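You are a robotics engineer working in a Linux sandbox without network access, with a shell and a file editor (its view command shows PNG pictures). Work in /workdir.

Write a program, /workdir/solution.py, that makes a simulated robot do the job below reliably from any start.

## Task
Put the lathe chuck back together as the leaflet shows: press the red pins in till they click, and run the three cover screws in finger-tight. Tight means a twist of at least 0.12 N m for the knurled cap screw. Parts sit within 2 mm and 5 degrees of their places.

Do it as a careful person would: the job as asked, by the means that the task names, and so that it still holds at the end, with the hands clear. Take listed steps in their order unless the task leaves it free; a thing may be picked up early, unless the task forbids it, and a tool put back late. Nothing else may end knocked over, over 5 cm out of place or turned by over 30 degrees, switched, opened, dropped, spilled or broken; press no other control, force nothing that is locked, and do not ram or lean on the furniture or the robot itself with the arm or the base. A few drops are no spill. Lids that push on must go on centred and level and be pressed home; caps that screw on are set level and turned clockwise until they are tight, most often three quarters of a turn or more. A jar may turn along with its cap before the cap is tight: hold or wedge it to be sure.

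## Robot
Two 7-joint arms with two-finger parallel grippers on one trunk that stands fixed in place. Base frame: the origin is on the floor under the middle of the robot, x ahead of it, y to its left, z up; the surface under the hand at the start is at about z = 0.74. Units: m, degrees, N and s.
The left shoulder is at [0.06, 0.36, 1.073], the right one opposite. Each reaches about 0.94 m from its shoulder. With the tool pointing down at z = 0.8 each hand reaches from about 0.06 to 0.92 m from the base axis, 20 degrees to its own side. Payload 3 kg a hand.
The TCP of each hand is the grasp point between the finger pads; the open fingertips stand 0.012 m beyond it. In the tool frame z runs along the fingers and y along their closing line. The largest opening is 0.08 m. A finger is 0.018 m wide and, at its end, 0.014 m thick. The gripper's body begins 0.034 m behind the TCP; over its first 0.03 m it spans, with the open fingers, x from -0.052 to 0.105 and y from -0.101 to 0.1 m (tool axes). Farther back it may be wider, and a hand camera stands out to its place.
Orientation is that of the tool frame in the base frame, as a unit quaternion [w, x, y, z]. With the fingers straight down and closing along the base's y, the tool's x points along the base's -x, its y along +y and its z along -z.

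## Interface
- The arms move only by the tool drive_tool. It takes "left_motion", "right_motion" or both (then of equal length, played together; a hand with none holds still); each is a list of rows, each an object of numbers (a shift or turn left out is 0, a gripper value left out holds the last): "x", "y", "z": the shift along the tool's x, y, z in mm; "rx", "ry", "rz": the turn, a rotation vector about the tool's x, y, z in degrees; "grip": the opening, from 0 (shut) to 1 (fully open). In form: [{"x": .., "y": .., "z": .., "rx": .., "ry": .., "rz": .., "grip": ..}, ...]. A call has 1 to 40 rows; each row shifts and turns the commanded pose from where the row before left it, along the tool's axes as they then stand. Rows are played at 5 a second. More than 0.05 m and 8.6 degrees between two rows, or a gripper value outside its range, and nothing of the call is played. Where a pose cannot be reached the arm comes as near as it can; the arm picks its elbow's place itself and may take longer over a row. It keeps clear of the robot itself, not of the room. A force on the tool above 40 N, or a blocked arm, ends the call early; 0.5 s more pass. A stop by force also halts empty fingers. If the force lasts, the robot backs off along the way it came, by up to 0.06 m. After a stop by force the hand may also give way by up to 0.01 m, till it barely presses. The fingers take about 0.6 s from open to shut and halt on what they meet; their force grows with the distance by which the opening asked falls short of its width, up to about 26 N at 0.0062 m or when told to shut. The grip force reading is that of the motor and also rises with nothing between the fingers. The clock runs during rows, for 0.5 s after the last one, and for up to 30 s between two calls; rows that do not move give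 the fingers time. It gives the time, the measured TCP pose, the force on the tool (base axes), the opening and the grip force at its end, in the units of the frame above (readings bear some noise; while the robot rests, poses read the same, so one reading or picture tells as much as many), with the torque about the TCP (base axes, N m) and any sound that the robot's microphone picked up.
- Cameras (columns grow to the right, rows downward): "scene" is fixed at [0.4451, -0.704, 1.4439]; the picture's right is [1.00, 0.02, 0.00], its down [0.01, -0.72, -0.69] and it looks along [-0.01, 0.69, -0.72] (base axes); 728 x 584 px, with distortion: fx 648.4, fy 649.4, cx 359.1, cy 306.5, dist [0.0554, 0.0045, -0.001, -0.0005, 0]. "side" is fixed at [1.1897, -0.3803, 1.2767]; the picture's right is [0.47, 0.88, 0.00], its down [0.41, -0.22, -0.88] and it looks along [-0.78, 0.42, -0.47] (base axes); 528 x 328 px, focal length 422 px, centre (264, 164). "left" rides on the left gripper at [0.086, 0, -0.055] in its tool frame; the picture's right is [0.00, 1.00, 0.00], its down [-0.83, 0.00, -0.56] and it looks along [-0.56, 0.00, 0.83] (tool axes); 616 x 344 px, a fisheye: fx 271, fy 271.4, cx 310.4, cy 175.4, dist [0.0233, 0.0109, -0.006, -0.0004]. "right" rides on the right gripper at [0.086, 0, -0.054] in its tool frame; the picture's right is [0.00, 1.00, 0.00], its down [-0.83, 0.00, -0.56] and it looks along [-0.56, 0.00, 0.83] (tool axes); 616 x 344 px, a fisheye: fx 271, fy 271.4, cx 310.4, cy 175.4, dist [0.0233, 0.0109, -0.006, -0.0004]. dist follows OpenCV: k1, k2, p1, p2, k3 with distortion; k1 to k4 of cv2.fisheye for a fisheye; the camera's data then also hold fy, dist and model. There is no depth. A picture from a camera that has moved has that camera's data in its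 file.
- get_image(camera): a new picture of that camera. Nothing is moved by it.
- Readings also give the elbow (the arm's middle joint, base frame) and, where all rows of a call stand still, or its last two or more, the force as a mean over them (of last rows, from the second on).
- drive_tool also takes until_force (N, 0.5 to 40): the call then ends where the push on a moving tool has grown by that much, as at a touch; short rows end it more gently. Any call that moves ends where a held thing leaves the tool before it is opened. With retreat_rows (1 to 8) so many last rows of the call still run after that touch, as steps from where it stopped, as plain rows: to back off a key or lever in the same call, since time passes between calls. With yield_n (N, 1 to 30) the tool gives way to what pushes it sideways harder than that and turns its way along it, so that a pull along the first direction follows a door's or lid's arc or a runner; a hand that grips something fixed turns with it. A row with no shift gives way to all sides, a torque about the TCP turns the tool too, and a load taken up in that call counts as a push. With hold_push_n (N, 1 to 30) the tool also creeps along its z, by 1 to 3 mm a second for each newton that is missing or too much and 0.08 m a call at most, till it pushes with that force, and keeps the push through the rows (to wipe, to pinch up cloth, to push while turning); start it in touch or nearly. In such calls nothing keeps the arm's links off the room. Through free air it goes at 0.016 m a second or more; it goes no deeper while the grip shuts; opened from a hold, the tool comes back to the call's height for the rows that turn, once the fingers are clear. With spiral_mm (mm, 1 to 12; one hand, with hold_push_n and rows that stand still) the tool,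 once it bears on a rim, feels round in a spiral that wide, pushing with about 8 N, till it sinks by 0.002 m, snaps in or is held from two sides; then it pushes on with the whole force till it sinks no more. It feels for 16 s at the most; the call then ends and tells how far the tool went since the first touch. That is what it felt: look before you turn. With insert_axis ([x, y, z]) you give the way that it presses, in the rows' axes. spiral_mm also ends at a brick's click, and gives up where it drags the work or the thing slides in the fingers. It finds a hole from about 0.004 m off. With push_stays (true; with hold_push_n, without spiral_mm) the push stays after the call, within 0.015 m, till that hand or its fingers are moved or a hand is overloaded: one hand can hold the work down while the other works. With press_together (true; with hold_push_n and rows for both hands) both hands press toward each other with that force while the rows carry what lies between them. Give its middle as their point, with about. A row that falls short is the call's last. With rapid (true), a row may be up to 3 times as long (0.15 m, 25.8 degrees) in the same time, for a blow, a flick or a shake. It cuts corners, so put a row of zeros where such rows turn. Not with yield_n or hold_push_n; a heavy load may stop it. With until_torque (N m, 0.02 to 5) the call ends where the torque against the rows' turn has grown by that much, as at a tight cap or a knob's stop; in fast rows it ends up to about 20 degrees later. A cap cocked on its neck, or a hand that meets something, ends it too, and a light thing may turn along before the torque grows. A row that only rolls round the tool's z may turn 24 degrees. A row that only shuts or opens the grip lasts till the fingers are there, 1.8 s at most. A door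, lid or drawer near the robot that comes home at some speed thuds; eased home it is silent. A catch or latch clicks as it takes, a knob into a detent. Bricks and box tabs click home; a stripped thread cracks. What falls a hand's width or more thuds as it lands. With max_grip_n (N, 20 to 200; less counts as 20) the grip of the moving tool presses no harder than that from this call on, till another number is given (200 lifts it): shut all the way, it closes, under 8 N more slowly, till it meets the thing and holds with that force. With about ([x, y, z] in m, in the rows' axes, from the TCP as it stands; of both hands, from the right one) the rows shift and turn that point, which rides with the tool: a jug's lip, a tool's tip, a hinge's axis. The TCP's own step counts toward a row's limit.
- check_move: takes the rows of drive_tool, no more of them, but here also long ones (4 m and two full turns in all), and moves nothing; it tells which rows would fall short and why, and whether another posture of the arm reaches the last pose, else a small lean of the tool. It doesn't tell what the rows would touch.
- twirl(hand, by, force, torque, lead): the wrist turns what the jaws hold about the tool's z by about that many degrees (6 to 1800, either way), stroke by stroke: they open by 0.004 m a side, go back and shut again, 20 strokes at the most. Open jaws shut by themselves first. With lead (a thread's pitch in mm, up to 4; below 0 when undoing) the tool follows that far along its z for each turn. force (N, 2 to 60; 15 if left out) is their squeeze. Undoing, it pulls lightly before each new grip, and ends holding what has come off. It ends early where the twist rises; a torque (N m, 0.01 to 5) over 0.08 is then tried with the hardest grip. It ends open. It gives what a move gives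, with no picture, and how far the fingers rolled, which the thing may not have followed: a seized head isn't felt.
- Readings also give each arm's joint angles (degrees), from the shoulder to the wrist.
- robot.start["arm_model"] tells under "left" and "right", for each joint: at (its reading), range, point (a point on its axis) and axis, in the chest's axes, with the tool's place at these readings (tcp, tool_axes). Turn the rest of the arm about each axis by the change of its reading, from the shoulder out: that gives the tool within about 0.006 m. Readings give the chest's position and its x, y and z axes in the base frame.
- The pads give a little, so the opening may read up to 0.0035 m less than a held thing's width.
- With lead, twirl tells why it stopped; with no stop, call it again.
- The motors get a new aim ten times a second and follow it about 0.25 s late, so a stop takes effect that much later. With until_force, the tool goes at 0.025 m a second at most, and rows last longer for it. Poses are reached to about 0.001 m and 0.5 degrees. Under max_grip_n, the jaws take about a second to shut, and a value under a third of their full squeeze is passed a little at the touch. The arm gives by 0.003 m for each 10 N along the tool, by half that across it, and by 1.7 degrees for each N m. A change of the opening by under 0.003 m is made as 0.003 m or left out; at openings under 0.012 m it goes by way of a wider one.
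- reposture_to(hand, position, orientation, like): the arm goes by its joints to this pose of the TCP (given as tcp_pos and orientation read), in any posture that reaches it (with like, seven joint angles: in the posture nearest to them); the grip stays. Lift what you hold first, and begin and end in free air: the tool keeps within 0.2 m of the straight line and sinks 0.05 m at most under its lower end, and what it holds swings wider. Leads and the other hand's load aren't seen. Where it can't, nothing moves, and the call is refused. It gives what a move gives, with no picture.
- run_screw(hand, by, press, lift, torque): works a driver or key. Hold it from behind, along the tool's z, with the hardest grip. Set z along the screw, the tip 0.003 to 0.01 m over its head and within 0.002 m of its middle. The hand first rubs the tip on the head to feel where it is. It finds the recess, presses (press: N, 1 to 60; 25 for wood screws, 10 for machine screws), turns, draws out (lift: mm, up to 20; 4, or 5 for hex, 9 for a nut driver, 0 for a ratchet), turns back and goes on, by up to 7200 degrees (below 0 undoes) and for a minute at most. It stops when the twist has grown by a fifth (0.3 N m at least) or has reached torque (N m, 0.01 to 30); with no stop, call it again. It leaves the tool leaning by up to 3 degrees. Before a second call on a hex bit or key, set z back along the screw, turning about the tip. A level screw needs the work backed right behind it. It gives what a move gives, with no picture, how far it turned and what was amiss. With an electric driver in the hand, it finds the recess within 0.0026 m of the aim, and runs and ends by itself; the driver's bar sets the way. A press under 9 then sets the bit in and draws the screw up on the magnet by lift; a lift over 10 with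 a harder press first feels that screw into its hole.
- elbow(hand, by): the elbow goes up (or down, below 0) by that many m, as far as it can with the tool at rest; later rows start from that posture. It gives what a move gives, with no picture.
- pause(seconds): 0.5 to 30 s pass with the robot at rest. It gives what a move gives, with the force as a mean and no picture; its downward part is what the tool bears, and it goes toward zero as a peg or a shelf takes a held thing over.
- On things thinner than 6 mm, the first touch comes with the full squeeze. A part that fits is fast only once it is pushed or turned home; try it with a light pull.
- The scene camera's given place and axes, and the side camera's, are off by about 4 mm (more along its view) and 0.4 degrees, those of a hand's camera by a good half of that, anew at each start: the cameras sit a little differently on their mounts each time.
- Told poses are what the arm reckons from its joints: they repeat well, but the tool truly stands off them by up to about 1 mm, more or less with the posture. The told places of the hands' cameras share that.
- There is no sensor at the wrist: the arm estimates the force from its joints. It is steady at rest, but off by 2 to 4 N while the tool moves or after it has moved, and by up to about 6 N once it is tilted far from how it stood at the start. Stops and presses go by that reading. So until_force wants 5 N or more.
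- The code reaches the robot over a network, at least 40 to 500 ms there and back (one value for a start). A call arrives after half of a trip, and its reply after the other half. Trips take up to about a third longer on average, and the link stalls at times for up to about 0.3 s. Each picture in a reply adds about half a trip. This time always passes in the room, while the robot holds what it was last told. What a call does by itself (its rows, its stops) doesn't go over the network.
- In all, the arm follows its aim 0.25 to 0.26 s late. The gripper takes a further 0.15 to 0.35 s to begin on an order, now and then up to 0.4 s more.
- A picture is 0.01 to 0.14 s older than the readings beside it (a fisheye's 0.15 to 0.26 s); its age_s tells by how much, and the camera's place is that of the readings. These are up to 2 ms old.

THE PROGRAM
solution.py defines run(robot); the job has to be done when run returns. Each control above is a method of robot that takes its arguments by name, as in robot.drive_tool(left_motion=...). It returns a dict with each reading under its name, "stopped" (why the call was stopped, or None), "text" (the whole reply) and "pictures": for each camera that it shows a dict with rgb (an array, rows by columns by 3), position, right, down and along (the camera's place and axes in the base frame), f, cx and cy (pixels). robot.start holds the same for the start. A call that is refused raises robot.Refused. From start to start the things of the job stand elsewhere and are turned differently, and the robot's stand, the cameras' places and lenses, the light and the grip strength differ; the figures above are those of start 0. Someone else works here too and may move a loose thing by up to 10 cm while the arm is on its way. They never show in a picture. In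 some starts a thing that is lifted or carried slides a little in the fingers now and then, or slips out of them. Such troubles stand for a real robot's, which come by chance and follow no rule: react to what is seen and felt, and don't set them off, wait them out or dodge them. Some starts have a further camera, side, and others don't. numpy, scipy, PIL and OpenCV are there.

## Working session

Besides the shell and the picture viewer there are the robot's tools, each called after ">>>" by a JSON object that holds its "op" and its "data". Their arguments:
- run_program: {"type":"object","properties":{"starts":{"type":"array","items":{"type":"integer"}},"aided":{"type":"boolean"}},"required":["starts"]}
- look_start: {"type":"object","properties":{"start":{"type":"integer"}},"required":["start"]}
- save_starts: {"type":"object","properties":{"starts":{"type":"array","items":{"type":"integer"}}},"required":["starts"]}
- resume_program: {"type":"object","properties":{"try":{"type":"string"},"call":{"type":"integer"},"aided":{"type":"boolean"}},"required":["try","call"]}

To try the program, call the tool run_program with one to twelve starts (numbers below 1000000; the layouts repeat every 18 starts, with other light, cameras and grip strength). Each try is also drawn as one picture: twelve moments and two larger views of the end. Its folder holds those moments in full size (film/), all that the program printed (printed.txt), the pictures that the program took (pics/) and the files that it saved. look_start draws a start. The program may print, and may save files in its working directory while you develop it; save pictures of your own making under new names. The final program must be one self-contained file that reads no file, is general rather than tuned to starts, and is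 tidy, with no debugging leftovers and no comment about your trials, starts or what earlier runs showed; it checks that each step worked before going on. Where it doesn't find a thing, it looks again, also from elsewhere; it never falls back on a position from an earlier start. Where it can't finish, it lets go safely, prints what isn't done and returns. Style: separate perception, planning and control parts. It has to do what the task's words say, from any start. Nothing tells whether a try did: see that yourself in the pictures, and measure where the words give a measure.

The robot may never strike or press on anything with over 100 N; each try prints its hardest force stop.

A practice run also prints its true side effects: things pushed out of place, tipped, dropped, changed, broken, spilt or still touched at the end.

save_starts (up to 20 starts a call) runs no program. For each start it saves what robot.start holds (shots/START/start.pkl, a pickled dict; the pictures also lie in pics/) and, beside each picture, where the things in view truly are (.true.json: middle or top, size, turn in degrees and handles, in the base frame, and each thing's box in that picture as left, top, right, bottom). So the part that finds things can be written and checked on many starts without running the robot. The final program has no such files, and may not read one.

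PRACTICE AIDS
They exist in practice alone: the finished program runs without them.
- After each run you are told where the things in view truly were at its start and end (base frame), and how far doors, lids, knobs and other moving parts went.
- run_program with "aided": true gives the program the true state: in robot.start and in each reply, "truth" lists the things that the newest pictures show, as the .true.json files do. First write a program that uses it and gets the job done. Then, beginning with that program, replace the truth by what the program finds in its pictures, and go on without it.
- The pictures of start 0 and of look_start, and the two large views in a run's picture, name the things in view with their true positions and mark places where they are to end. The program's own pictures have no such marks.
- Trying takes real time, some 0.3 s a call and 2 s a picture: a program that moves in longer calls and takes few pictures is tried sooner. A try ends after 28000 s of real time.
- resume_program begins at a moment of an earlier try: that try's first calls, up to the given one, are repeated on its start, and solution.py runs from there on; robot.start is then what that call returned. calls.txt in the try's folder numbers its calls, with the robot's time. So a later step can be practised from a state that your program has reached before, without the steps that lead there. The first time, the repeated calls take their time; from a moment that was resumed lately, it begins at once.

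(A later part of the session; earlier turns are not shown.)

```bash
cd /workdir && cat src/i_job.py
```

```text
# ======================================================================================================
# The job
# ======================================================================================================

class Job:
    ATTEMPTS = 11
    # Rounds of places for the left camera, mirrored for the right one: x, y, and the tool's yaw and pitch.
    OVERVIEWS = [[(420, 200, 180, 20), (660, 330, 180, 20)], [(600, 30, 180, 30), (430, 400, 180, 28)],
                 [(380, 10, 180, 15), (670, 220, 150, 22)]]

    def __init__(self, robot):
        link, self.scene = Link(robot), Scene()
        kinematics = {side: Kinematics(robot.start, side) for side in ("left", "right")}
        self.planner = Planner(self.scene, [model.pivots[0] for model in kinematics.values()])
        self.left, self.right = self.arms = [Arm(link, self.planner, *item) for item in kinematics.items()]
        self.left.other, self.right.other = self.right, self.left
        self.seats = ([Seat(GEAR), Seat(RING)] + [Seat(shape, angle) for shape in (PINION, PIN) for angle in PIN_ANGLES]
                      + [Seat(COVER, SCREW_ANGLES[0])] + [Seat(SCREW, angle) for angle in SCREW_ANGLES])

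    def run(self):
        for seat in self.seats:
            if not self.persist(seat):
                break
        self.clear_hands()
        for seat in self.seats:
            if not seat.done:
                print("Not done: the %s at %d degrees round the chuck." % (seat.shape.name, seat.angle))
        if all(seat.done for seat in self.seats):
            print("The chuck is together: the pins are pressed home and the screws are tight.")

    def persist(self, seat):
        """Fits one part, looking afresh and trying again after each setback."""
        lost = False
        for attempt in range(self.ATTEMPTS):
            try:
                if attempt:
                    self.recover(seat, attempt, lost)
                elif not self.scene.loose(seat.shape):
                    self.survey(seat.shape, rounds=1)
                self.fit(seat)
                return True
            except Setback as setback:
                print("Setback with the %s: %s." % (seat.shape.name, setback))
                lost = isinstance(setback, Lost)
        return False

    def recover(self, seat, attempt, lost):
        """Frees the hands, and looks for a part that is astray: on the chuck if it may be there, then on the table."""
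        astray = seat.part is None and not any(arm.load for arm in self.arms)
        fell_on_chuck = lost and any(self.scene.over_chuck(place(arm.tool), 50) for arm in self.arms)
        self.clear_hands()
        if astray and self.left.chuck is not None and (fell_on_chuck or attempt % 4 == 0) and self.search_chuck(seat):
            return
        if seat.part is None and (astray or not self.scene.loose(seat.shape)):
            self.survey(seat.shape, rounds=1 + attempt // 3)

    def clear_hands(self):
        """Leaves tight places, lays down what the hands hold, and parks them."""
        for action in (self.back_out, self.empty_hand, Arm.park, self.let_go):
            for arm in sorted(self.arms, key=lambda arm: arm.load is not None):
                try:
                    action(arm)
                except Setback as setback:
                    print("Setback while clearing the hands: %s." % setback)

    @staticmethod
    def back_out(arm):
        if arm.load is None and arm.way_out and arm.opening > 2.5:
            arm.grip(min(arm.opening + 7, FULL_OPENING))
        arm.withdraw()

    def empty_hand(self, arm):
        if arm.load:
            arm.take_turn()
            self.set_down(arm)

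    @staticmethod
    def let_go(arm):
        """The last resort for a load: it is lowered where the hand is, until it touches."""
        if arm.load:
            arm.way_out = [arm.tool]
            arm.feel(raised(arm.tool, TABLE - arm.tool[2, 3]), 6, 10)
            arm.release(min(arm.opening + 10, FULL_OPENING))
            arm.withdraw()

    # ---- looking ----

    def survey(self, needed, rounds):
        """Looks over the table, from further places as long as the chuck or the part needed is missing."""
        wanted, views = Counter(seat.shape for seat in self.seats if seat.part is None), []
        if self.scene.chuck is None:
            for arm in self.arms:
                if arm.tool[2, 3] < 1060:
                    arm.move(raised(arm.tool, 1070 - arm.tool[2, 3]))
        for done, spots in enumerate(self.OVERVIEWS, 1):
            for arm in sorted(self.arms, key=lambda arm: arm.parked):
                views += self.overview(arm, spots)
            read_scene(self.scene, views, wanted)
            if done >= rounds and self.scene.loose(needed) and self.scene.leaflet is not None:
                break
        if not self.scene.loose(needed):
            raise Setback("it is nowhere to be seen")
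        for arm in sorted(self.arms, key=lambda arm: arm.parked):
            if arm.chuck is None:
                self.measure_chuck(arm)

    @staticmethod
    def overview(arm, spots):
        arm.take_turn()
        arm.grip(FULL_OPENING)
        views = []
        for x, y, yaw, pitch in spots:
            tool = downward(np.zeros(3), yaw * arm.sign, pitch)
            arm.travel(frame(origin=vector(x, y * arm.sign, 1145) - place(tool @ arm.mount)) @ tool)
            views.append(arm.look())
        if arm.mount_score < 0.65:
            fit = calibrate_mount(views)
            if fit.score > arm.mount_score:
                arm.mount, arm.mount_score = fit.pose, fit.score
        for view in views:
            view.mount = arm.mount
        return views

    def measure_chuck(self, arm):
        """Each arm measures the chuck for itself, so that its own errors drop out."""
        views = arm.close_views(place(self.scene.chuck), (160, 200))
        fit = locate_chuck(self.scene.chuck, views, (0, 60) if arm.other.chuck is None else (0,))
        if fit.score < CHUCK.least_score:
            if arm.other.chuck is None:
                self.scene.chuck = None
            raise Setback("the chuck is not where it seemed to be")
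        arm.chuck = self.scene.chuck = fit.pose

    def search_chuck(self, seat):
        """Tells whether the seat's part is found on the chuck, in its seat or out of it."""
        arm, expected = seat.arm or self.left, seat.pose(self.scene.chuck, seat.let_go)
        views = arm.close_views(place(expected), (170, 210))
        part = find_on_chuck(self.scene, seat.shape, views, expected)
        if part:
            self.scene.parts.append(part)
            if seat.holds(part, self.scene.chuck):
                seat.arm, seat.part, part.fitted = arm, part, True
        return part is not None

    def inspect(self, arm, part):
        views = arm.close_views(part.centre, (190, 240) if isinstance(part.shape, Disc) else (140, 180, 230), [part])
        if not locate(self.scene, part, views):
            self.scene.parts.remove(part)
            self.scene.dismissed.append((part.shape, part.centre))
            raise Setback("it is not where it was seen")

    def inspect_with_either(self, arm, part):
        """Has the other arm look if this one cannot; returns the one that did."""
        with suppress(NoWay):
            self.inspect(arm, part)
            return arm
        self.scene.dismissed.append((part.shape, part.centre))
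        self.inspect(arm.other, part)
        return arm.other

    def check_hold(self, arm):
        """Looks at how the part sits in the fingers now."""
        shape, held = arm.load
        fit = locate_held(shape, arm.look(), held)
        if fit.score < GLANCE_SCORE:
            raise Setback("it cannot be made out in the fingers")
        arm.load = shape, fit.pose

    # ---- fetching ----

    def fetch(self, seat):
        """Ends with a part for the seat in a hand, held the way it goes in; returns that arm."""
        part = self.scene.easiest(seat.shape)
        arm = self.left if part.centre[1] > (150 if seat.shape in (PIN, SCREW) else 0) else self.right
        try:
            for _ in range(4):
                arm = self.inspect_with_either(arm, part)
                grasp = plan_grasp(self.planner, [arm, arm.other], part, seat)
                if grasp.arm is not arm:
                    arm = grasp.arm
                    self.inspect(arm, part)
                    grasp = plan_grasp(self.planner, [arm], part, seat)
                self.pick(grasp, part)
                if grasp.direct:
                    return self.hand_over(arm, seat) if seat.shape in (PIN, SCREW) else arm
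                part = self.set_down(arm)
            raise Setback("it will not lie so that it can be taken")
        except Setback:
            self.scene.troubles.append(part.centre)
            raise

    def pick(self, grasp, part):
        arm, hover = grasp.arm, raised(grasp.tool, HOVER)
        arm.grip(grasp.opening)
        arm.travel(hover)
        arm.settle(hover, 1.5)
        if self.scene.trouble_with(part) < 2 and has_moved(self.scene, part, arm.look()):
            raise Setback("it has been moved")
        arm.way_out = [hover]
        self.scene.misses.append(grasp.tool)
        if arm.feel(raised(grasp.tool, 10), 10, 5) > 3 or arm.feel(grasp.tool, 8, 2) > 1.6:
            raise Setback("the fingers met something on the way down")
        held = inverse(arm.tool) @ part.pose
        if not arm.close_on(grasp.width):
            raise Setback("the fingers closed to %.1f mm, which is not its width" % arm.opening)
        held[1, 3] -= apply(held, part.shape.head * Z)[1]
        arm.load = part.shape, held
        self.scene.parts.remove(part)
        arm.withdraw()
        self.scene.misses.pop()

    def set_down(self, arm):
        """Lays the load on the table; returns it as a loose part."""
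        tool = plan_set_down(self.planner, arm)
        arm.travel(raised(tool, HOVER))
        arm.way_out = [raised(tool, HOVER)]
        arm.feel(raised(tool, -1), 6)
        part = Part(arm.load[0], arm.tool @ arm.load[1])
        arm.release(min(arm.opening + 10, FULL_OPENING))
        arm.withdraw()
        self.scene.parts.append(part)
        return part

    def hand_over(self, holder, seat):
        """The other hand takes the pin or screw by its head, so that it points along that hand's fingers."""
        taker, shape = holder.other, seat.shape
        offer, take = plan_meeting(self.planner, holder, place(seat.pose(self.scene.chuck)))
        holder.travel(offer)
        holder.settle(offer, 1.5)
        offered = holder.tool @ holder.load[1]
        taker.grip(shape.width + 8)
        taker.travel(offered @ take @ shift(z=-70))
        taker.way_out, holder.way_out = [taker.tool], [holder.tool @ shift(z=-50)]
        for _ in range(3):
            taker.move(offered @ take @ shift(z=-22), 15)
            expected, fit = offered, locate_offered(shape, taker.look(), offered, holder.tool)
            if fit.score < GLANCE_SCORE:
                raise Setback("the other hand cannot make it out")
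            offered = fit.pose
            holder.load = shape, inverse(holder.tool) @ offered
            if np.abs(difference(expected, offered)[:5]).max() < 2:
                break
        taker.move(offered @ take @ shift(z=-14))
        if taker.feel(offered @ take, 8, 2) > 1.6 or not taker.close_on(shape.width):
            raise Setback("the other hand did not get hold of it")
        held = inverse(taker.tool) @ offered @ take @ shift(z=HEAD_GRIP)
        held[1, 3] = 0
        holder.release(22)
        taker.load, taker.way_out = (shape, held), []
        holder.withdraw()
        taker.take_turn()
        return taker

    # ---- fitting ----

    def fit(self, seat):
        if seat.part is None:
            seat.arm = self.fetch(seat)
            self.insert(seat.arm, seat)
        finish = {PINION: self.push_pinion, PIN: self.press_pin, COVER: self.check_cover, SCREW: self.run_screw_in}
        if seat.shape in finish:
            finish[seat.shape](seat.arm, seat)
        seat.done = True
        for arm in self.arms:
            arm.withdraw()

    def insert(self, arm, seat):
        """Lines the part up with its seat, feels it in as far as it goes freely, and lets go."""
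        def tool(short):
            return seat.pose(arm.chuck, short) @ turn(Z, roll) @ inverse(arm.load[1])

        def short_of_let_go():
            return (place(tool(seat.let_go)) - place(arm.tool)) @ way

        if seat.shape is SCREW:
            yaw, stroke = plan_stroke(self.planner, arm, seat)
            roll = yaw_of(seat.pose(arm.chuck)) - yaw
        else:
            cost = placing_costs(self.planner, arm, seat, arm.load[1][None])[0]
            if not np.isfinite(cost).any():
                raise Setback("the hand cannot reach its place")
            roll = seat.rolls[cost.argmin()]
        way = unit(place(tool(0)) - place(tool(1)))
        arm.travel(tool(seat.entry + 5))
        arm.way_out = [arm.tool, raised(arm.tool, 25)]
        self.check_hold(arm)
        arm.move(tool(seat.entry + 1))
        arm.settle(tool(seat.entry - 2))
        beyond = 0 if seat.shape is PINION else 2
        arm.feel(tool(seat.let_go - beyond), 8, 2.5)
        if short_of_let_go() > 1.8:
            arm.search(way, 10, 4)
            arm.feel(tool(seat.let_go - beyond), 8, 2.5)
        if short_of_let_go() > 1.8:
            raise Setback("it stuck %.1f mm short of its place" % short_of_let_go())
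        if seat.shape is SCREW:
            self.start_thread(arm, stroke)
        arm.release(seat.release_opening)
        seat.part = Part(seat.shape, seat.pose(self.scene.chuck), fitted=True)
        self.scene.parts.append(seat.part)

    def unseat(self, seat, reason):
        self.scene.parts.remove(seat.part)
        seat.part = None
        raise Lost(reason)

    def come_to(self, arm, pose, opening):
        """Brings the fingers to a pose at the chuck, from close by or from anywhere."""
        if not arm.way_out:
            arm.take_turn()
            arm.grip(opening)
            arm.travel(raised(pose, 25))
        arm.way_out = [pose, raised(pose, 25)]
        arm.settle(pose, 1.2)
        arm.grip(opening)

    def push_pinion(self, arm, seat):
        """Pushes the pinion home with the side of the shut fingers."""
        def tool(short):
            return downward(place(seat.pose(arm.chuck, short + PAD_HALF)) + 5.5 * Z, yaw)

        yaws = yaw_of(arm.chuck) + seat.angle + np.array([0, 180])
        yaw = yaws[np.abs(wrap(yaws - yaw_of(arm.tool))).argmin()]
        self.come_to(arm, tool(seat.let_go + 5), 0)
        short = arm.feel(tool(-4), 14, 2) - 4
        log("NOTE pinion", short)
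        if short < -1.4:
            self.unseat(seat, "it is not in its bore")
        if short > 1.5:
            raise Setback("it stands %.1f mm out of its bore" % short)

    def head_height(self, arm, seat, yaw):
        """Feels with the shut fingertips how far the head of a pin or screw stands above where it is to end."""
        self.come_to(arm, seat.fingertips(arm.chuck, seat.let_go + 5, yaw), 0)
        height = arm.feel(seat.fingertips(arm.chuck, -4, yaw), 7, 1.5) - 4
        arm.move(arm.way_out[0])
        log("NOTE height", height)
        if height < -2.5:
            self.unseat(seat, "it is not in its hole")
        return height

    def press_pin(self, arm, seat):
        """Presses the pin, harder each time, until it has clicked down."""
        yaw = yaw_of(arm.tool) if arm.way_out else 180
        height, clicked = self.head_height(arm, seat, yaw), False
        if not (3.6 < height < 8.5 or abs(height) < 1.2):
            self.unseat(seat, "it does not stand in its hole")
        for step, limit in ((1, {"until_force": 34}), (2, {"until_force": 39}), (4, {"until_force": 39}), (8, {})):
            arm.drive(arm.rows_to(seat.fingertips(arm.chuck, -30, yaw), step), **limit)
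            clicked = clicked or arm.link.heard("snap")
            if self.head_height(arm, seat, yaw) < (1.5 if clicked else 0.8):
                return
        raise Setback("it does not click down")

    def check_cover(self, arm, seat):
        """Looks whether the cover lies flat with its ears over the holes; if not, it counts as loose again."""
        arm.withdraw()
        home, cover = seat.pose(arm.chuck), seat.part
        fit = locate_disc(cover, arm.close_views(place(home), (170, 210), [cover]))
        error = wrap(difference(home, fit.pose), 120)
        log("NOTE cover", error)
        if fit.score < COVER.least_score:
            self.unseat(seat, "it is not on the chuck")
        if np.abs(error).max() > 1.7:
            cover.pose, cover.fitted, seat.part = fit.pose, False, None
            raise Setback("it does not lie in its place")

    def start_thread(self, arm, stroke):
        """The first stroke, about the screw's own axis however it sits in the fingers."""
        axis, angles = place(arm.tool @ arm.load[1]), np.arange(8, stroke + 1, 8)
        arm.drive(arm.rows_through(upright(axis - vector(z=angles * SCREW_PITCH / 360), -angles)
                                   @ frame(origin=-axis) @ arm.tool), until_torque=0.3)

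    def run_screw_in(self, arm, seat):
        """Turns the screw in, stroke by stroke, until it resists a slow twist; then feels that its head is down."""
        yaw, stroke = plan_stroke(self.planner, arm, seat)
        out = seat.let_go - stroke * SCREW_PITCH / 360 if arm.way_out else self.head_height(arm, seat, yaw)
        slow = False
        for _ in range(3 + int(3000 / stroke)):
            self.regrip(arm, seat, downward(place(seat.pose(arm.chuck, max(out, 0.5))) + HEAD_GRIP * Z, yaw))
            step, count, torque = (6, min(stroke // 6, 10), 0.15) if slow else (24, stroke // 24, 0.3)
            stopped = arm.drive([{"rz": step, "z": step * SCREW_PITCH / 360}] * count, until_torque=torque)
            turned = (yaw + 10 - yaw_of(arm.tool)) % 360 - 10
            if slow and stopped and turned < 18:
                break
            out -= turned * SCREW_PITCH / 360
            slow = stopped or (out < -0.5 and not slow)
        else:
            raise Setback("it does not get tight")
        arm.release(seat.release_opening)
        height = self.head_height(arm, seat, yaw_of(arm.tool))
        if height > 1.2:
            raise Setback("it is tight with its head %.1f mm up" % height)

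    def regrip(self, arm, seat, pose):
        """Opens the fingers, swings back to the pose and shuts them on the screw's head."""
        arm.release(seat.release_opening)
        back = (yaw_of(pose) - yaw_of(arm.tool) + 30) % 360 - 30
        count = int(np.ceil(abs(back) / 24))
        if count:
            arm.drive([{"rz": float(-back / count)}] * count)
        arm.way_out = [raised(pose, 35)]
        arm.settle(pose, 1.0)
        if not arm.close_on(SCREW.width):
            self.unseat(seat, "it is not in its hole")


def run(robot):
    Job(robot).run()
```

>>> {"op": "run_program", "data": {"starts": [1803,1805,1806,1807,1809,1811,1812,1815,1816,1817,1800,1801]}}

```text
start 1803: the program ran to its end; ended at 1285 s after 623 calls; force stops 2, the hardest at 51 N; side effects: none; picture: runs/022_start1803/film.png
truly, at the start (base frame, m): scroll gear middle [0.558, 0.191, 0.752], turned 62.0 degrees; thrust ring middle [0.303, 0.058, 0.744], turned -169.0 degrees; back cover middle [0.433, 0.389, 0.75], turned -172.0 degrees; pinion middle [0.45, -0.155, 0.761], turned -90.0 degrees; pinion middle [0.45, -0.22, 0.761], turned -90.0 degrees; pinion middle [0.45, -0.285, 0.761], turned -90.0 degrees; retaining pin middle [0.343, -0.259, 0.746], turned -94.0 degrees; knurled cap screw middle [0.466, -0.366, 0.748], turned -84.0 degrees; retaining pin middle [0.587, -0.07, 0.746], turned 143.0 degrees; knurled cap screw middle [0.326, -0.085, 0.748], turned -101.0 degrees; retaining pin middle [0.312, -0.15, 0.746], turned -56.0 degrees; knurled cap screw middle [0.62, 0.03, 0.748], turned -130.0 degrees; leaflet middle [0.767, 0.131, 0.873], turned -92.0 degrees; parts block middle [0.493, -0.22, 0.749], turned -90.0 degrees
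truly, at the end (base frame, m): thrust ring middle [0.47, 0.05, 0.802], turned -48.0 degrees; back cover middle [0.461, 0.05, 0.817], turned -90.0 degrees; pinion middle [0.519, 0.05, 0.794], turned 90.0 degrees; pinion middle [0.445, 0.093, 0.794], turned -150.0 degrees; pinion middle [0.445, 0.008, 0.794], turned -30.0 degrees; retaining pin middle [0.44, -0.002, 0.811], turned 66.0 degrees; knurled cap screw middle [0.5, -0.002, 0.813], turned -79.0 degrees; retaining pin middle [0.53, 0.05, 0.81], turned 146.0 degrees; knurled cap screw middle [0.41, 0.05, 0.813], turned -79.0 degrees; retaining pin middle [0.44, 0.102, 0.81], turned 90.0 degrees; knurled cap screw middle [0.5, 0.102, 0.813], turned -45.0 degrees; parts block middle [0.494, -0.22, 0.749], turned -90.0 degrees
The chuck is together: the pins are pressed home and the screws are tight.
cpu 103 calls 623 pics 78

start 1805: the program ran to its end; ended at 1505 s after 809 calls; force stops 1, the hardest at 51 N; side effects: none; picture: runs/022_start1805/film.png
truly, at the start (base frame, m): scroll gear middle [0.325, 0.02, 0.752], turned -155.0 degrees; thrust ring middle [0.442, 0.186, 0.744], turned -177.0 degrees; back cover middle [0.476, 0.33, 0.75], turned -179.0 degrees; pinion middle [0.427, -0.3, 0.761], turned -85.0 degrees; pinion middle [0.432, -0.365, 0.761], turned -85.0 degrees; pinion middle [0.438, -0.429, 0.761], turned -85.0 degrees; retaining pin middle [0.551, -0.171, 0.746], turned -47.0 degrees; knurled cap screw middle [0.313, -0.33, 0.748], turned -13.0 degrees; retaining pin middle [0.307, -0.119, 0.746], turned -26.0 degrees; knurled cap screw middle [0.589, -0.398, 0.747], turned 28.0 degrees; retaining pin middle [0.353, -0.13, 0.746], turned 165.0 degrees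; knurled cap screw middle [0.675, -0.242, 0.748], turned 79.0 degrees; parts block middle [0.476, -0.361, 0.749], turned -85.0 degrees; leaflet middle [0.707, 0.027, 0.873], turned -82.0 degrees
truly, at the end (base frame, m): scroll gear middle [0.47, -0.05, 0.786], turned -38.0 degrees; thrust ring middle [0.47, -0.05, 0.802], turned 33.0 degrees; back cover middle [0.474, -0.042, 0.817], turned 150.0 degrees; pinion middle [0.519, -0.05, 0.794], turned 90.0 degrees; pinion middle [0.445, -0.007, 0.794], turned -150.0 degrees; pinion middle [0.446, -0.092, 0.794], turned -30.0 degrees; retaining pin middle [0.44, 0.002, 0.81], turned -109.0 degrees; knurled cap screw middle [0.5, -0.102, 0.813], turned -179.0 degrees; retaining pin middle [0.44, -0.102, 0.81], turned -152.0 degrees; knurled cap screw middle [0.41, -0.05, 0.813], turned 56.0 degrees; retaining pin middle [0.53, -0.05, 0.81], turned -92.0 degrees; knurled cap screw middle [0.5, 0.002, 0.813], turned -57.0 degrees; parts block middle [0.476, -0.361, 0.749], turned -85.0 degrees
truly, parts that move: spray bottle trigger turns from 0 (shut) to 20 (open) degrees: -0 at the start, -0 to -0 on the way, -0 at the end
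Setback with the cover: a move of the left hand was stopped: stopped in row 5 (left hand): the held thing left the tool; the commanded pose is now the measured one.
Setback while clearing the hands: the cover slipped out of the fingers.
Setback with the screw: the screw slipped out of the fingers.
Setback with the screw: the fingers met something on the way down.
Setback with the screw: the fingers met something on the way down.
Setback with the screw: the fingers met something on the way down.
Setback with the screw: the fingers met something on the way down.
The chuck is together: the pins are pressed home and the screws are tight.
cpu 168 calls 809 pics 125

start 1806: the program ran to its end; ended at 1241 s after 643 calls; force stops 1, the hardest at 40 N; side effects: none; picture: runs/022_start1806/film.png
truly, at the start (base frame, m): scroll gear middle [0.678, 0.209, 0.752], turned 56.0 degrees; thrust ring middle [0.487, 0.232, 0.744], turned -150.0 degrees; back cover middle [0.663, 0.407, 0.75], turned 126.0 degrees; pinion middle [0.618, -0.155, 0.761], turned -92.0 degrees; pinion middle [0.616, -0.22, 0.761], turned -92.0 degrees; pinion middle [0.614, -0.285, 0.761], turned -92.0 degrees; retaining pin middle [0.457, 0.046, 0.746], turned -95.0 degrees; knurled cap screw middle [0.741, 0.016, 0.748], turned -176.0 degrees; retaining pin middle [0.521, -0.179, 0.746], turned 140.0 degrees; knurled cap screw middle [0.878, -0.325, 0.748], turned 141.0 degrees; retaining pin middle [0.771, -0.073, 0.746], turned -10.0 degrees; knurled cap screw middle [0.7, -0.079, 0.748], turned 57.0 degrees; parts block middle [0.66, -0.222, 0.749], turned -92.0 degrees; leaflet middle [0.906, -0.01, 0.873], turned -88.0 degrees
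truly, at the end (base frame, m): scroll gear middle [0.62, 0.05, 0.786], turned -33.0 degrees; thrust ring middle [0.62, 0.05, 0.802], turned 30.0 degrees; back cover middle [0.624, 0.058, 0.817], turned 150.0 degrees; pinion middle [0.595, 0.093, 0.794], turned -150.0 degrees; pinion middle [0.595, 0.007, 0.794], turned -29.0 degrees; pinion middle [0.669, 0.05, 0.794], turned 90.0 degrees; retaining pin middle [0.59, 0.102, 0.81], turned -40.0 degrees; knurled cap screw middle [0.56, 0.05, 0.813], turned 131.0 degrees; retaining pin middle [0.68, 0.05, 0.81], turned -88.0 degrees; knurled cap screw middle [0.65, 0.102, 0.813], turned -68.0 degrees; retaining pin middle [0.59, -0.002, 0.81], turned -40.0 degrees; knurled cap screw middle [0.65, -0.002, 0.813], turned -74.0 degrees
Setback with the screw: it is not where it was seen.
The chuck is together: the pins are pressed home and the screws are tight.
cpu 121 calls 643 pics 85

start 1807: the program ran to its end; ended at 1571 s after 734 calls; force stops 0; side effects: none; picture: runs/022_start1807/film.png
truly, at the start (base frame, m): scroll gear middle [0.568, 0.301, 0.752], turned -74.0 degrees; thrust ring middle [0.347, 0.107, 0.744], turned -62.0 degrees; back cover middle [0.371, 0.348, 0.75], turned -1.0 degrees; pinion middle [0.41, -0.178, 0.761], turned -88.0 degrees; pinion middle [0.412, -0.243, 0.761], turned -88.0 degrees; pinion middle [0.415, -0.308, 0.761], turned -88.0 degrees; retaining pin middle [0.428, -0.073, 0.756], turned -101.0 degrees; knurled cap screw middle [0.584, -0.09, 0.748], turned 49.0 degrees; retaining pin middle [0.476, 0.135, 0.746], turned 0.0 degrees; knurled cap screw middle [0.384, -0.09, 0.748], turned 41.0 degrees; retaining pin middle [0.609, 0.053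, 0.746], turned -157.0 degrees; knurled cap screw middle [0.578, -0.14, 0.748], turned -51.0 degrees; parts block middle [0.456, -0.241, 0.749], turned -88.0 degrees; leaflet middle [0.759, 0.119, 0.873], turned -95.0 degrees
truly, at the end (base frame, m): scroll gear middle [0.47, 0.0, 0.786], turned -111.0 degrees; thrust ring middle [0.47, 0.0, 0.802], turned 124.0 degrees; back cover middle [0.474, -0.007, 0.817], turned 30.0 degrees; pinion middle [0.519, 0.0, 0.794], turned 90.0 degrees; pinion middle [0.446, 0.043, 0.794], turned -149.0 degrees; pinion middle [0.446, -0.042, 0.794], turned -30.0 degrees; retaining pin middle [0.53, 0.0, 0.81], turned 84.0 degrees; knurled cap screw middle [0.41, 0.0, 0.813], turned -84.0 degrees; retaining pin middle [0.44, 0.052, 0.81], turned -80.0 degrees; knurled cap screw middle [0.5, 0.052, 0.813], turned -43.0 degrees; retaining pin middle [0.44, -0.052, 0.81], turned -170.0 degrees; knurled cap screw middle [0.5, -0.052, 0.813], turned -82.0 degrees; parts block middle [0.456, -0.241, 0.749], turned -88.0 degrees
Setback with the thrust ring: a move of the left hand was stopped: stopped (left hand): the held thing left the tool; the commanded pose is now the measured one.
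Setback while clearing the hands: the thrust ring slipped out of the fingers.
Setback with the red pin: it has been moved.
The chuck is together: the pins are pressed home and the screws are tight.
cpu 152 calls 734 pics 101

start 1809: the program ran to its end; ended at 1207 s after 660 calls; force stops 1, the hardest at 45 N; side effects: none; picture: runs/022_start1809/film.png
truly, at the start (base frame, m): scroll gear middle [0.505, 0.285, 0.752], turned 5.0 degrees; thrust ring middle [0.371, 0.107, 0.744], turned -154.0 degrees; back cover middle [0.513, 0.478, 0.75], turned -128.0 degrees; pinion middle [0.436, -0.087, 0.761], turned -102.0 degrees; pinion middle [0.422, -0.151, 0.761], turned -102.0 degrees; pinion middle [0.409, -0.214, 0.761], turned -102.0 degrees; retaining pin middle [0.639, 0.129, 0.746], turned -59.0 degrees; knurled cap screw middle [0.741, -0.158, 0.748], turned -25.0 degrees; retaining pin middle [0.398, 0.037, 0.746], turned -154.0 degrees; knurled cap screw middle [0.397, -0.032, 0.751], turned 134.0 degrees; retaining pin middle [0.798, -0.153, 0.746], turned 82.0 degrees; knurled cap screw middle [0.476, -0.051, 0.752], turned 0.0 degrees; parts block middle [0.465, -0.16, 0.749], turned -102.0 degrees; leaflet middle [0.786, 0.207, 0.873], turned -90.0 degrees; lid middle [1.085, -0.21, 1.065], turned 90.0 degrees
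truly, at the end (base frame, m): scroll gear middle [0.52, 0.1, 0.786], turned 124.0 degrees; thrust ring middle [0.52, 0.1, 0.802], turned 119.0 degrees; back cover middle [0.512, 0.1, 0.817], turned -90.0 degrees; pinion middle [0.495, 0.143, 0.794], turned -151.0 degrees; pinion middle [0.495, 0.057, 0.794], turned -30.0 degrees; pinion middle [0.569, 0.1, 0.794], turned 90.0 degrees; retaining pin middle [0.49, 0.152, 0.81], turned 115.0 degrees; knurled cap screw middle [0.55, 0.152, 0.813], turned -46.0 degrees; retaining pin middle [0.49, 0.048, 0.81], turned 60.0 degrees; knurled cap screw middle [0.55, 0.048, 0.813], turned 45.0 degrees; retaining pin middle [0.58, 0.1, 0.81], turned -38.0 degrees; knurled cap screw middle [0.46, 0.1, 0.813], turned 19.0 degrees; parts block middle [0.465, -0.16, 0.749], turned -102.0 degrees
Setback with the screw: it is tight with its head 2.1 mm up.
Setback with the screw: it is not where it was seen.
The chuck is together: the pins are pressed home and the screws are tight.
cpu 130 calls 660 pics 86

start 1811: the program ran to its end; ended at 1186 s after 640 calls; force stops 1, the hardest at 40 N; side effects: none; picture: runs/022_start1811/film.png
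truly, at the start (base frame, m): scroll gear middle [0.439, 0.219, 0.752], turned 175.0 degrees; thrust ring middle [0.611, 0.138, 0.744], turned 11.0 degrees; back cover middle [0.546, 0.434, 0.75], turned 170.0 degrees; pinion middle [0.446, -0.172, 0.761], turned -90.0 degrees; pinion middle [0.446, -0.237, 0.761], turned -90.0 degrees; pinion middle [0.445, -0.302, 0.761], turned -90.0 degrees; retaining pin middle [0.64, -0.131, 0.746], turned -104.0 degrees; knurled cap screw middle [0.37, -0.067, 0.748], turned 21.0 degrees; retaining pin middle [0.474, -0.343, 0.756], turned -129.0 degrees; knurled cap screw middle [0.681, -0.199, 0.748], turned -174.0 degrees; retaining pin middle [0.339, -0.18, 0.746], turned 157.0 degrees; knurled cap screw middle [0.504, -0.421, 0.748], turned -177.0 degrees; parts block middle [0.489, -0.237, 0.749], turned -90.0 degrees; leaflet middle [0.782, 0.117, 0.873], turned -97.0 degrees; cutting fluid bottle middle [1.035, -0.26, 0.961], turned 90.0 degrees
truly, at the end (base frame, m): scroll gear middle [0.47, 0.05, 0.786], turned 53.0 degrees; thrust ring middle [0.47, 0.05, 0.802], turned -51.0 degrees; back cover middle [0.474, 0.043, 0.817], turned 30.0 degrees; pinion middle [0.519, 0.05, 0.794], turned 90.0 degrees; pinion middle [0.445, 0.093, 0.794], turned -149.0 degrees; pinion middle [0.446, 0.008, 0.794], turned -30.0 degrees; retaining pin middle [0.53, 0.05, 0.81], turned 152.0 degrees; knurled cap screw middle [0.5, 0.102, 0.813], turned -50.0 degrees; retaining pin middle [0.44, -0.002, 0.81], turned 175.0 degrees; knurled cap screw middle [0.41, 0.05, 0.813], turned -78.0 degrees; retaining pin middle [0.44, 0.102, 0.81], turned 88.0 degrees; knurled cap screw middle [0.5, -0.002, 0.813], turned -78.0 degrees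; parts block middle [0.489, -0.237, 0.749], turned -90.0 degrees
Setback with the red pin: the fingers met something on the way down.
Setback with the red pin: the fingers met something on the way down.
Setback with the cover: it has been moved.
The chuck is together: the pins are pressed home and the screws are tight.
cpu 129 calls 640 pics 92

start 1812: the program ran to its end; ended at 1536 s after 833 calls; force stops 0; side effects: none; picture: runs/022_start1812/film.png
truly, at the start (base frame, m): scroll gear middle [0.513, 0.215, 0.752], turned 46.0 degrees; thrust ring middle [0.605, 0.358, 0.744], turned 116.0 degrees; back cover middle [0.519, 0.496, 0.75], turned -134.0 degrees; pinion middle [0.603, -0.128, 0.761], turned -89.0 degrees; pinion middle [0.604, -0.193, 0.761], turned -89.0 degrees; pinion middle [0.606, -0.258, 0.761], turned -89.0 degrees; retaining pin middle [0.429, 0.061, 0.746], turned -104.0 degrees; knurled cap screw middle [0.639, -0.039, 0.748], turned 101.0 degrees; retaining pin middle [0.831, -0.146, 0.746], turned -10.0 degrees; knurled cap screw middle [0.454, -0.268, 0.748], turned -169.0 degrees; retaining pin middle [0.713, -0.004, 0.746], turned 37.0 degrees; knurled cap screw middle [0.559, -0.046, 0.748], turned 122.0 degrees; parts block middle [0.648, -0.192, 0.749], turned -89.0 degrees; leaflet middle [0.93, 0.135, 0.873], turned -80.0 degrees
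truly, at the end (base frame, m): scroll gear middle [0.62, 0.1, 0.786], turned -106.0 degrees; thrust ring middle [0.62, 0.1, 0.802], turned 26.0 degrees; back cover middle [0.612, 0.1, 0.817], turned -90.0 degrees; pinion middle [0.595, 0.143, 0.794], turned -150.0 degrees; pinion middle [0.669, 0.1, 0.794], turned -90.0 degrees; pinion middle [0.595, 0.057, 0.794], turned -30.0 degrees; retaining pin middle [0.59, 0.048, 0.81], turned -173.0 degrees; knurled cap screw middle [0.56, 0.1, 0.813], turned 8.0 degrees; retaining pin middle [0.68, 0.1, 0.81], turned -53.0 degrees; knurled cap screw middle [0.65, 0.152, 0.813], turned -51.0 degrees; retaining pin middle [0.59, 0.152, 0.81], turned 173.0 degrees; knurled cap screw middle [0.65, 0.048, 0.813], turned -65.0 degrees
Setback with the pinion: the pinion slipped out of the fingers.
Setback with the pinion: the robot refuses every way for the right hand.
Setback with the pinion: the robot refuses every way for the right hand.
Setback with the pinion: the pinion slipped out of the fingers.
Setback with the red pin: it is not where it was seen.
Setback with the red pin: it stuck 2.0 mm short of its place.
Setback with the red pin: the red pin slipped out of the fingers.
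The chuck is together: the pins are pressed home and the screws are tight.
cpu 204 calls 833 pics 123

start 1815: the program ran to its end; ended at 1068 s after 594 calls; force stops 1, the hardest at 40 N; side effects: none; picture: runs/022_start1815/film.png
truly, at the start (base frame, m): scroll gear middle [0.614, 0.106, 0.752], turned -73.0 degrees; thrust ring middle [0.397, 0.121, 0.744], turned -142.0 degrees; back cover middle [0.544, 0.352, 0.75], turned -150.0 degrees; pinion middle [0.507, -0.288, 0.761], turned -77.0 degrees; pinion middle [0.521, -0.351, 0.761], turned -77.0 degrees; pinion middle [0.536, -0.414, 0.761], turned -77.0 degrees; retaining pin middle [0.42, -0.131, 0.746], turned -148.0 degrees; knurled cap screw middle [0.42, 0.035, 0.748], turned 133.0 degrees; retaining pin middle [0.624, -0.216, 0.746], turned 46.0 degrees; knurled cap screw middle [0.707, -0.092, 0.748], turned -90.0 degrees; retaining pin middle [0.724, -0.36, 0.746], turned -8.0 degrees; knurled cap screw middle [0.532, -0.185, 0.748], turned -129.0 degrees; parts block middle [0.564, -0.341, 0.749], turned -77.0 degrees
truly, at the end (base frame, m): scroll gear middle [0.57, -0.05, 0.786], turned 47.0 degrees; thrust ring middle [0.57, -0.05, 0.802], turned -85.0 degrees; back cover middle [0.562, -0.05, 0.817], turned -90.0 degrees; pinion middle [0.545, -0.007, 0.794], turned -150.0 degrees; pinion middle [0.545, -0.092, 0.794], turned -30.0 degrees; pinion middle [0.619, -0.05, 0.794], turned 90.0 degrees; retaining pin middle [0.54, 0.002, 0.81], turned 60.0 degrees; knurled cap screw middle [0.6, 0.002, 0.813], turned -72.0 degrees; retaining pin middle [0.54, -0.102, 0.81], turned 39.0 degrees; knurled cap screw middle [0.51, -0.05, 0.813], turned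 93.0 degrees; retaining pin middle [0.63, -0.05, 0.811], turned 179.0 degrees; knurled cap screw middle [0.6, -0.102, 0.813], turned 111.0 degrees; parts block middle [0.564, -0.341, 0.749], turned -77.0 degrees
The chuck is together: the pins are pressed home and the screws are tight.
cpu 93 calls 594 pics 73

start 1816: the program ran to its end; ended at 1452 s after 715 calls; force stops 0; side effects: none; picture: runs/022_start1816/film.png
truly, at the start (base frame, m): scroll gear middle [0.374, 0.214, 0.752], turned 164.0 degrees; thrust ring middle [0.44, 0.075, 0.744], turned 129.0 degrees; back cover middle [0.539, 0.408, 0.75], turned 23.0 degrees; pinion middle [0.503, -0.294, 0.761], turned -88.0 degrees; pinion middle [0.505, -0.359, 0.761], turned -88.0 degrees; pinion middle [0.507, -0.424, 0.761], turned -88.0 degrees; retaining pin middle [0.599, -0.062, 0.756], turned -70.0 degrees; knurled cap screw middle [0.75, -0.371, 0.748], turned -104.0 degrees; retaining pin middle [0.513, -0.468, 0.751], turned -129.0 degrees; knurled cap screw middle [0.647, -0.179, 0.748], turned 47.0 degrees; retaining pin middle [0.361, -0.279, 0.746], turned -71.0 degrees; knurled cap screw middle [0.341, -0.344, 0.748], turned 5.0 degrees; parts block middle [0.549, -0.358, 0.749], turned -88.0 degrees; leaflet middle [0.821, -0.074, 0.873], turned -94.0 degrees
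truly, at the end (base frame, m): scroll gear middle [0.52, -0.05, 0.786], turned 133.0 degrees; thrust ring middle [0.52, -0.05, 0.802], turned -17.0 degrees; back cover middle [0.511, -0.05, 0.817], turned -90.0 degrees; pinion middle [0.569, -0.05, 0.794], turned 90.0 degrees; pinion middle [0.495, -0.007, 0.794], turned -150.0 degrees; pinion middle [0.496, -0.092, 0.794], turned -30.0 degrees; retaining pin middle [0.58, -0.05, 0.81], turned 67.0 degrees; knurled cap screw middle [0.55, -0.102, 0.813], turned -78.0 degrees; retaining pin middle [0.49, -0.102, 0.81], turned -66.0 degrees; knurled cap screw middle [0.55, 0.002, 0.813], turned -41.0 degrees; retaining pin middle [0.49, 0.002, 0.81], turned 124.0 degrees; knurled cap screw middle [0.46, -0.05, 0.813], turned 126.0 degrees; parts block middle [0.549, -0.358, 0.749], turned -88.0 degrees
Setback with the screw: the screw slipped out of the fingers.
The chuck is together: the pins are pressed home and the screws are tight.
cpu 142 calls 715 pics 97

start 1817: the program ran to its end; ended at 1254 s after 631 calls; force stops 0; side effects: none; picture: runs/022_start1817/film.png
truly, at the start (base frame, m): scroll gear middle [0.475, 0.179, 0.752], turned 161.0 degrees; thrust ring middle [0.343, 0.122, 0.744], turned 105.0 degrees; back cover middle [0.489, 0.4, 0.75], turned -12.0 degrees; pinion middle [0.487, -0.141, 0.761], turned -98.0 degrees; pinion middle [0.478, -0.205, 0.761], turned -98.0 degrees; pinion middle [0.469, -0.27, 0.761], turned -98.0 degrees; retaining pin middle [0.488, -0.366, 0.746], turned -54.0 degrees; knurled cap screw middle [0.337, -0.004, 0.748], turned -72.0 degrees; retaining pin middle [0.385, -0.169, 0.746], turned -177.0 degrees; knurled cap screw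 middle [0.424, -0.469, 0.748], turned -165.0 degrees; retaining pin middle [0.308, -0.256, 0.746], turned -99.0 degrees; knurled cap screw middle [0.535, -0.375, 0.748], turned -58.0 degrees; leaflet middle [0.756, -0.036, 0.873], turned -97.0 degrees; parts block middle [0.521, -0.211, 0.749], turned -98.0 degrees
truly, at the end (base frame, m): scroll gear middle [0.47, 0.0, 0.786], turned -166.0 degrees; thrust ring middle [0.47, 0.0, 0.802], turned -74.0 degrees; back cover middle [0.474, 0.007, 0.817], turned 150.0 degrees; pinion middle [0.445, -0.042, 0.794], turned -30.0 degrees; pinion middle [0.519, 0.0, 0.794], turned 90.0 degrees; retaining pin middle [0.53, 0.0, 0.81], turned -153.0 degrees; knurled cap screw middle [0.41, 0.0, 0.813], turned 98.0 degrees; retaining pin middle [0.44, 0.052, 0.81], turned -59.0 degrees; knurled cap screw middle [0.5, 0.052, 0.813], turned 127.0 degrees; retaining pin middle [0.44, -0.052, 0.81], turned 81.0 degrees; knurled cap screw middle [0.5, -0.052, 0.813], turned -74.0 degrees; parts block middle [0.521, -0.211, 0.749], turned -98.0 degrees
Setback with the screw: it is tight with its head 5.4 mm up.
The chuck is together: the pins are pressed home and the screws are tight.
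cpu 103 calls 631 pics 77

start 1800: the program ran to its end; ended at 1347 s after 646 calls; force stops 1, the hardest at 50 N; side effects: none; picture: runs/022_start1800/film.png
truly, at the start (base frame, m): scroll gear middle [0.61, 0.278, 0.752], turned 50.0 degrees; thrust ring middle [0.364, 0.267, 0.744], turned 50.0 degrees; back cover middle [0.561, 0.497, 0.75], turned -104.0 degrees; pinion middle [0.37, -0.135, 0.761], turned -77.0 degrees; pinion middle [0.384, -0.198, 0.761], turned -77.0 degrees; pinion middle [0.399, -0.262, 0.761], turned -77.0 degrees; retaining pin middle [0.571, -0.294, 0.746], turned -95.0 degrees; knurled cap screw middle [0.669, 0.165, 0.748], turned 59.0 degrees; retaining pin middle [0.684, -0.002, 0.746], turned -132.0 degrees; knurled cap screw middle [0.357, -0.034, 0.748], turned 94.0 degrees; retaining pin middle [0.64, -0.073, 0.746], turned -151.0 degrees; knurled cap screw middle [0.487, -0.353, 0.748], turned 40.0 degrees; parts block middle [0.427, -0.189, 0.749], turned -77.0 degrees; leaflet middle [0.845, 0.052, 0.873], turned -80.0 degrees
truly, at the end (base frame, m): thrust ring middle [0.52, 0.1, 0.802], turned 131.0 degrees; back cover middle [0.525, 0.093, 0.817], turned 30.0 degrees; pinion middle [0.495, 0.143, 0.794], turned -150.0 degrees; pinion middle [0.495, 0.057, 0.794], turned -30.0 degrees; pinion middle [0.569, 0.1, 0.794], turned 90.0 degrees; retaining pin middle [0.58, 0.1, 0.81], turned 160.0 degrees; knurled cap screw middle [0.46, 0.1, 0.813], turned 148.0 degrees; retaining pin middle [0.49, 0.152, 0.81], turned 93.0 degrees; knurled cap screw middle [0.55, 0.048, 0.813], turned -65.0 degrees; retaining pin middle [0.49, 0.048, 0.81], turned -63.0 degrees; knurled cap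 screw middle [0.55, 0.152, 0.813], turned -33.0 degrees; parts block middle [0.427, -0.189, 0.749], turned -77.0 degrees
Setback with the thrust ring: the hand cannot reach its place.
Setback with the red pin: it is not where it was seen.
The chuck is together: the pins are pressed home and the screws are tight.
cpu 125 calls 646 pics 92

start 1801: the program ran to its end; ended at 1124 s after 607 calls; force stops 2, the hardest at 62 N; side effects: none; picture: runs/022_start1801/film.png
truly, at the start (base frame, m): scroll gear middle [0.424, 0.203, 0.752], turned -180.0 degrees; thrust ring middle [0.67, 0.182, 0.744], turned -40.0 degrees; back cover middle [0.513, 0.383, 0.75], turned 122.0 degrees; pinion middle [0.557, -0.104, 0.761], turned -78.0 degrees; pinion middle [0.57, -0.168, 0.761], turned -78.0 degrees; pinion middle [0.584, -0.232, 0.761], turned -78.0 degrees; retaining pin middle [0.491, -0.222, 0.746], turned -30.0 degrees; knurled cap screw middle [0.703, 0.093, 0.748], turned 94.0 degrees; retaining pin middle [0.431, 0.07, 0.746], turned -166.0 degrees; knurled cap screw middle [0.405, -0.085, 0.748], turned 84.0 degrees; retaining pin middle [0.394, 0.013, 0.746], turned -167.0 degrees; knurled cap screw middle [0.391, -0.202, 0.748], turned -59.0 degrees; parts block middle [0.613, -0.159, 0.749], turned -78.0 degrees; leaflet middle [0.872, 0.158, 0.873], turned -103.0 degrees
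truly, at the end (base frame, m): scroll gear middle [0.57, 0.1, 0.786], turned -172.0 degrees; thrust ring middle [0.57, 0.1, 0.802], turned -69.0 degrees; back cover middle [0.574, 0.107, 0.817], turned 150.0 degrees; pinion middle [0.619, 0.1, 0.794], turned 91.0 degrees; pinion middle [0.545, 0.143, 0.794], turned -150.0 degrees; pinion middle [0.545, 0.058, 0.794], turned -30.0 degrees; retaining pin middle [0.54, 0.048, 0.81], turned -152.0 degrees; knurled cap screw middle [0.6, 0.152, 0.813], turned -41.0 degrees; retaining pin middle [0.63, 0.1, 0.81], turned -58.0 degrees; knurled cap screw middle [0.51, 0.1, 0.814], turned 148.0 degrees; retaining pin middle [0.54, 0.152, 0.81], turned 86.0 degrees; knurled cap screw middle [0.6, 0.048, 0.813], turned -50.0 degrees
Setback with the thrust ring: a move of the left hand was stopped: stopped in row 5 (left hand): the held thing left the tool; the commanded pose is now the measured one.
Setback while clearing the hands: the thrust ring slipped out of the fingers.
The chuck is together: the pins are pressed home and the screws are tight.
cpu 100 calls 607 pics 78
```

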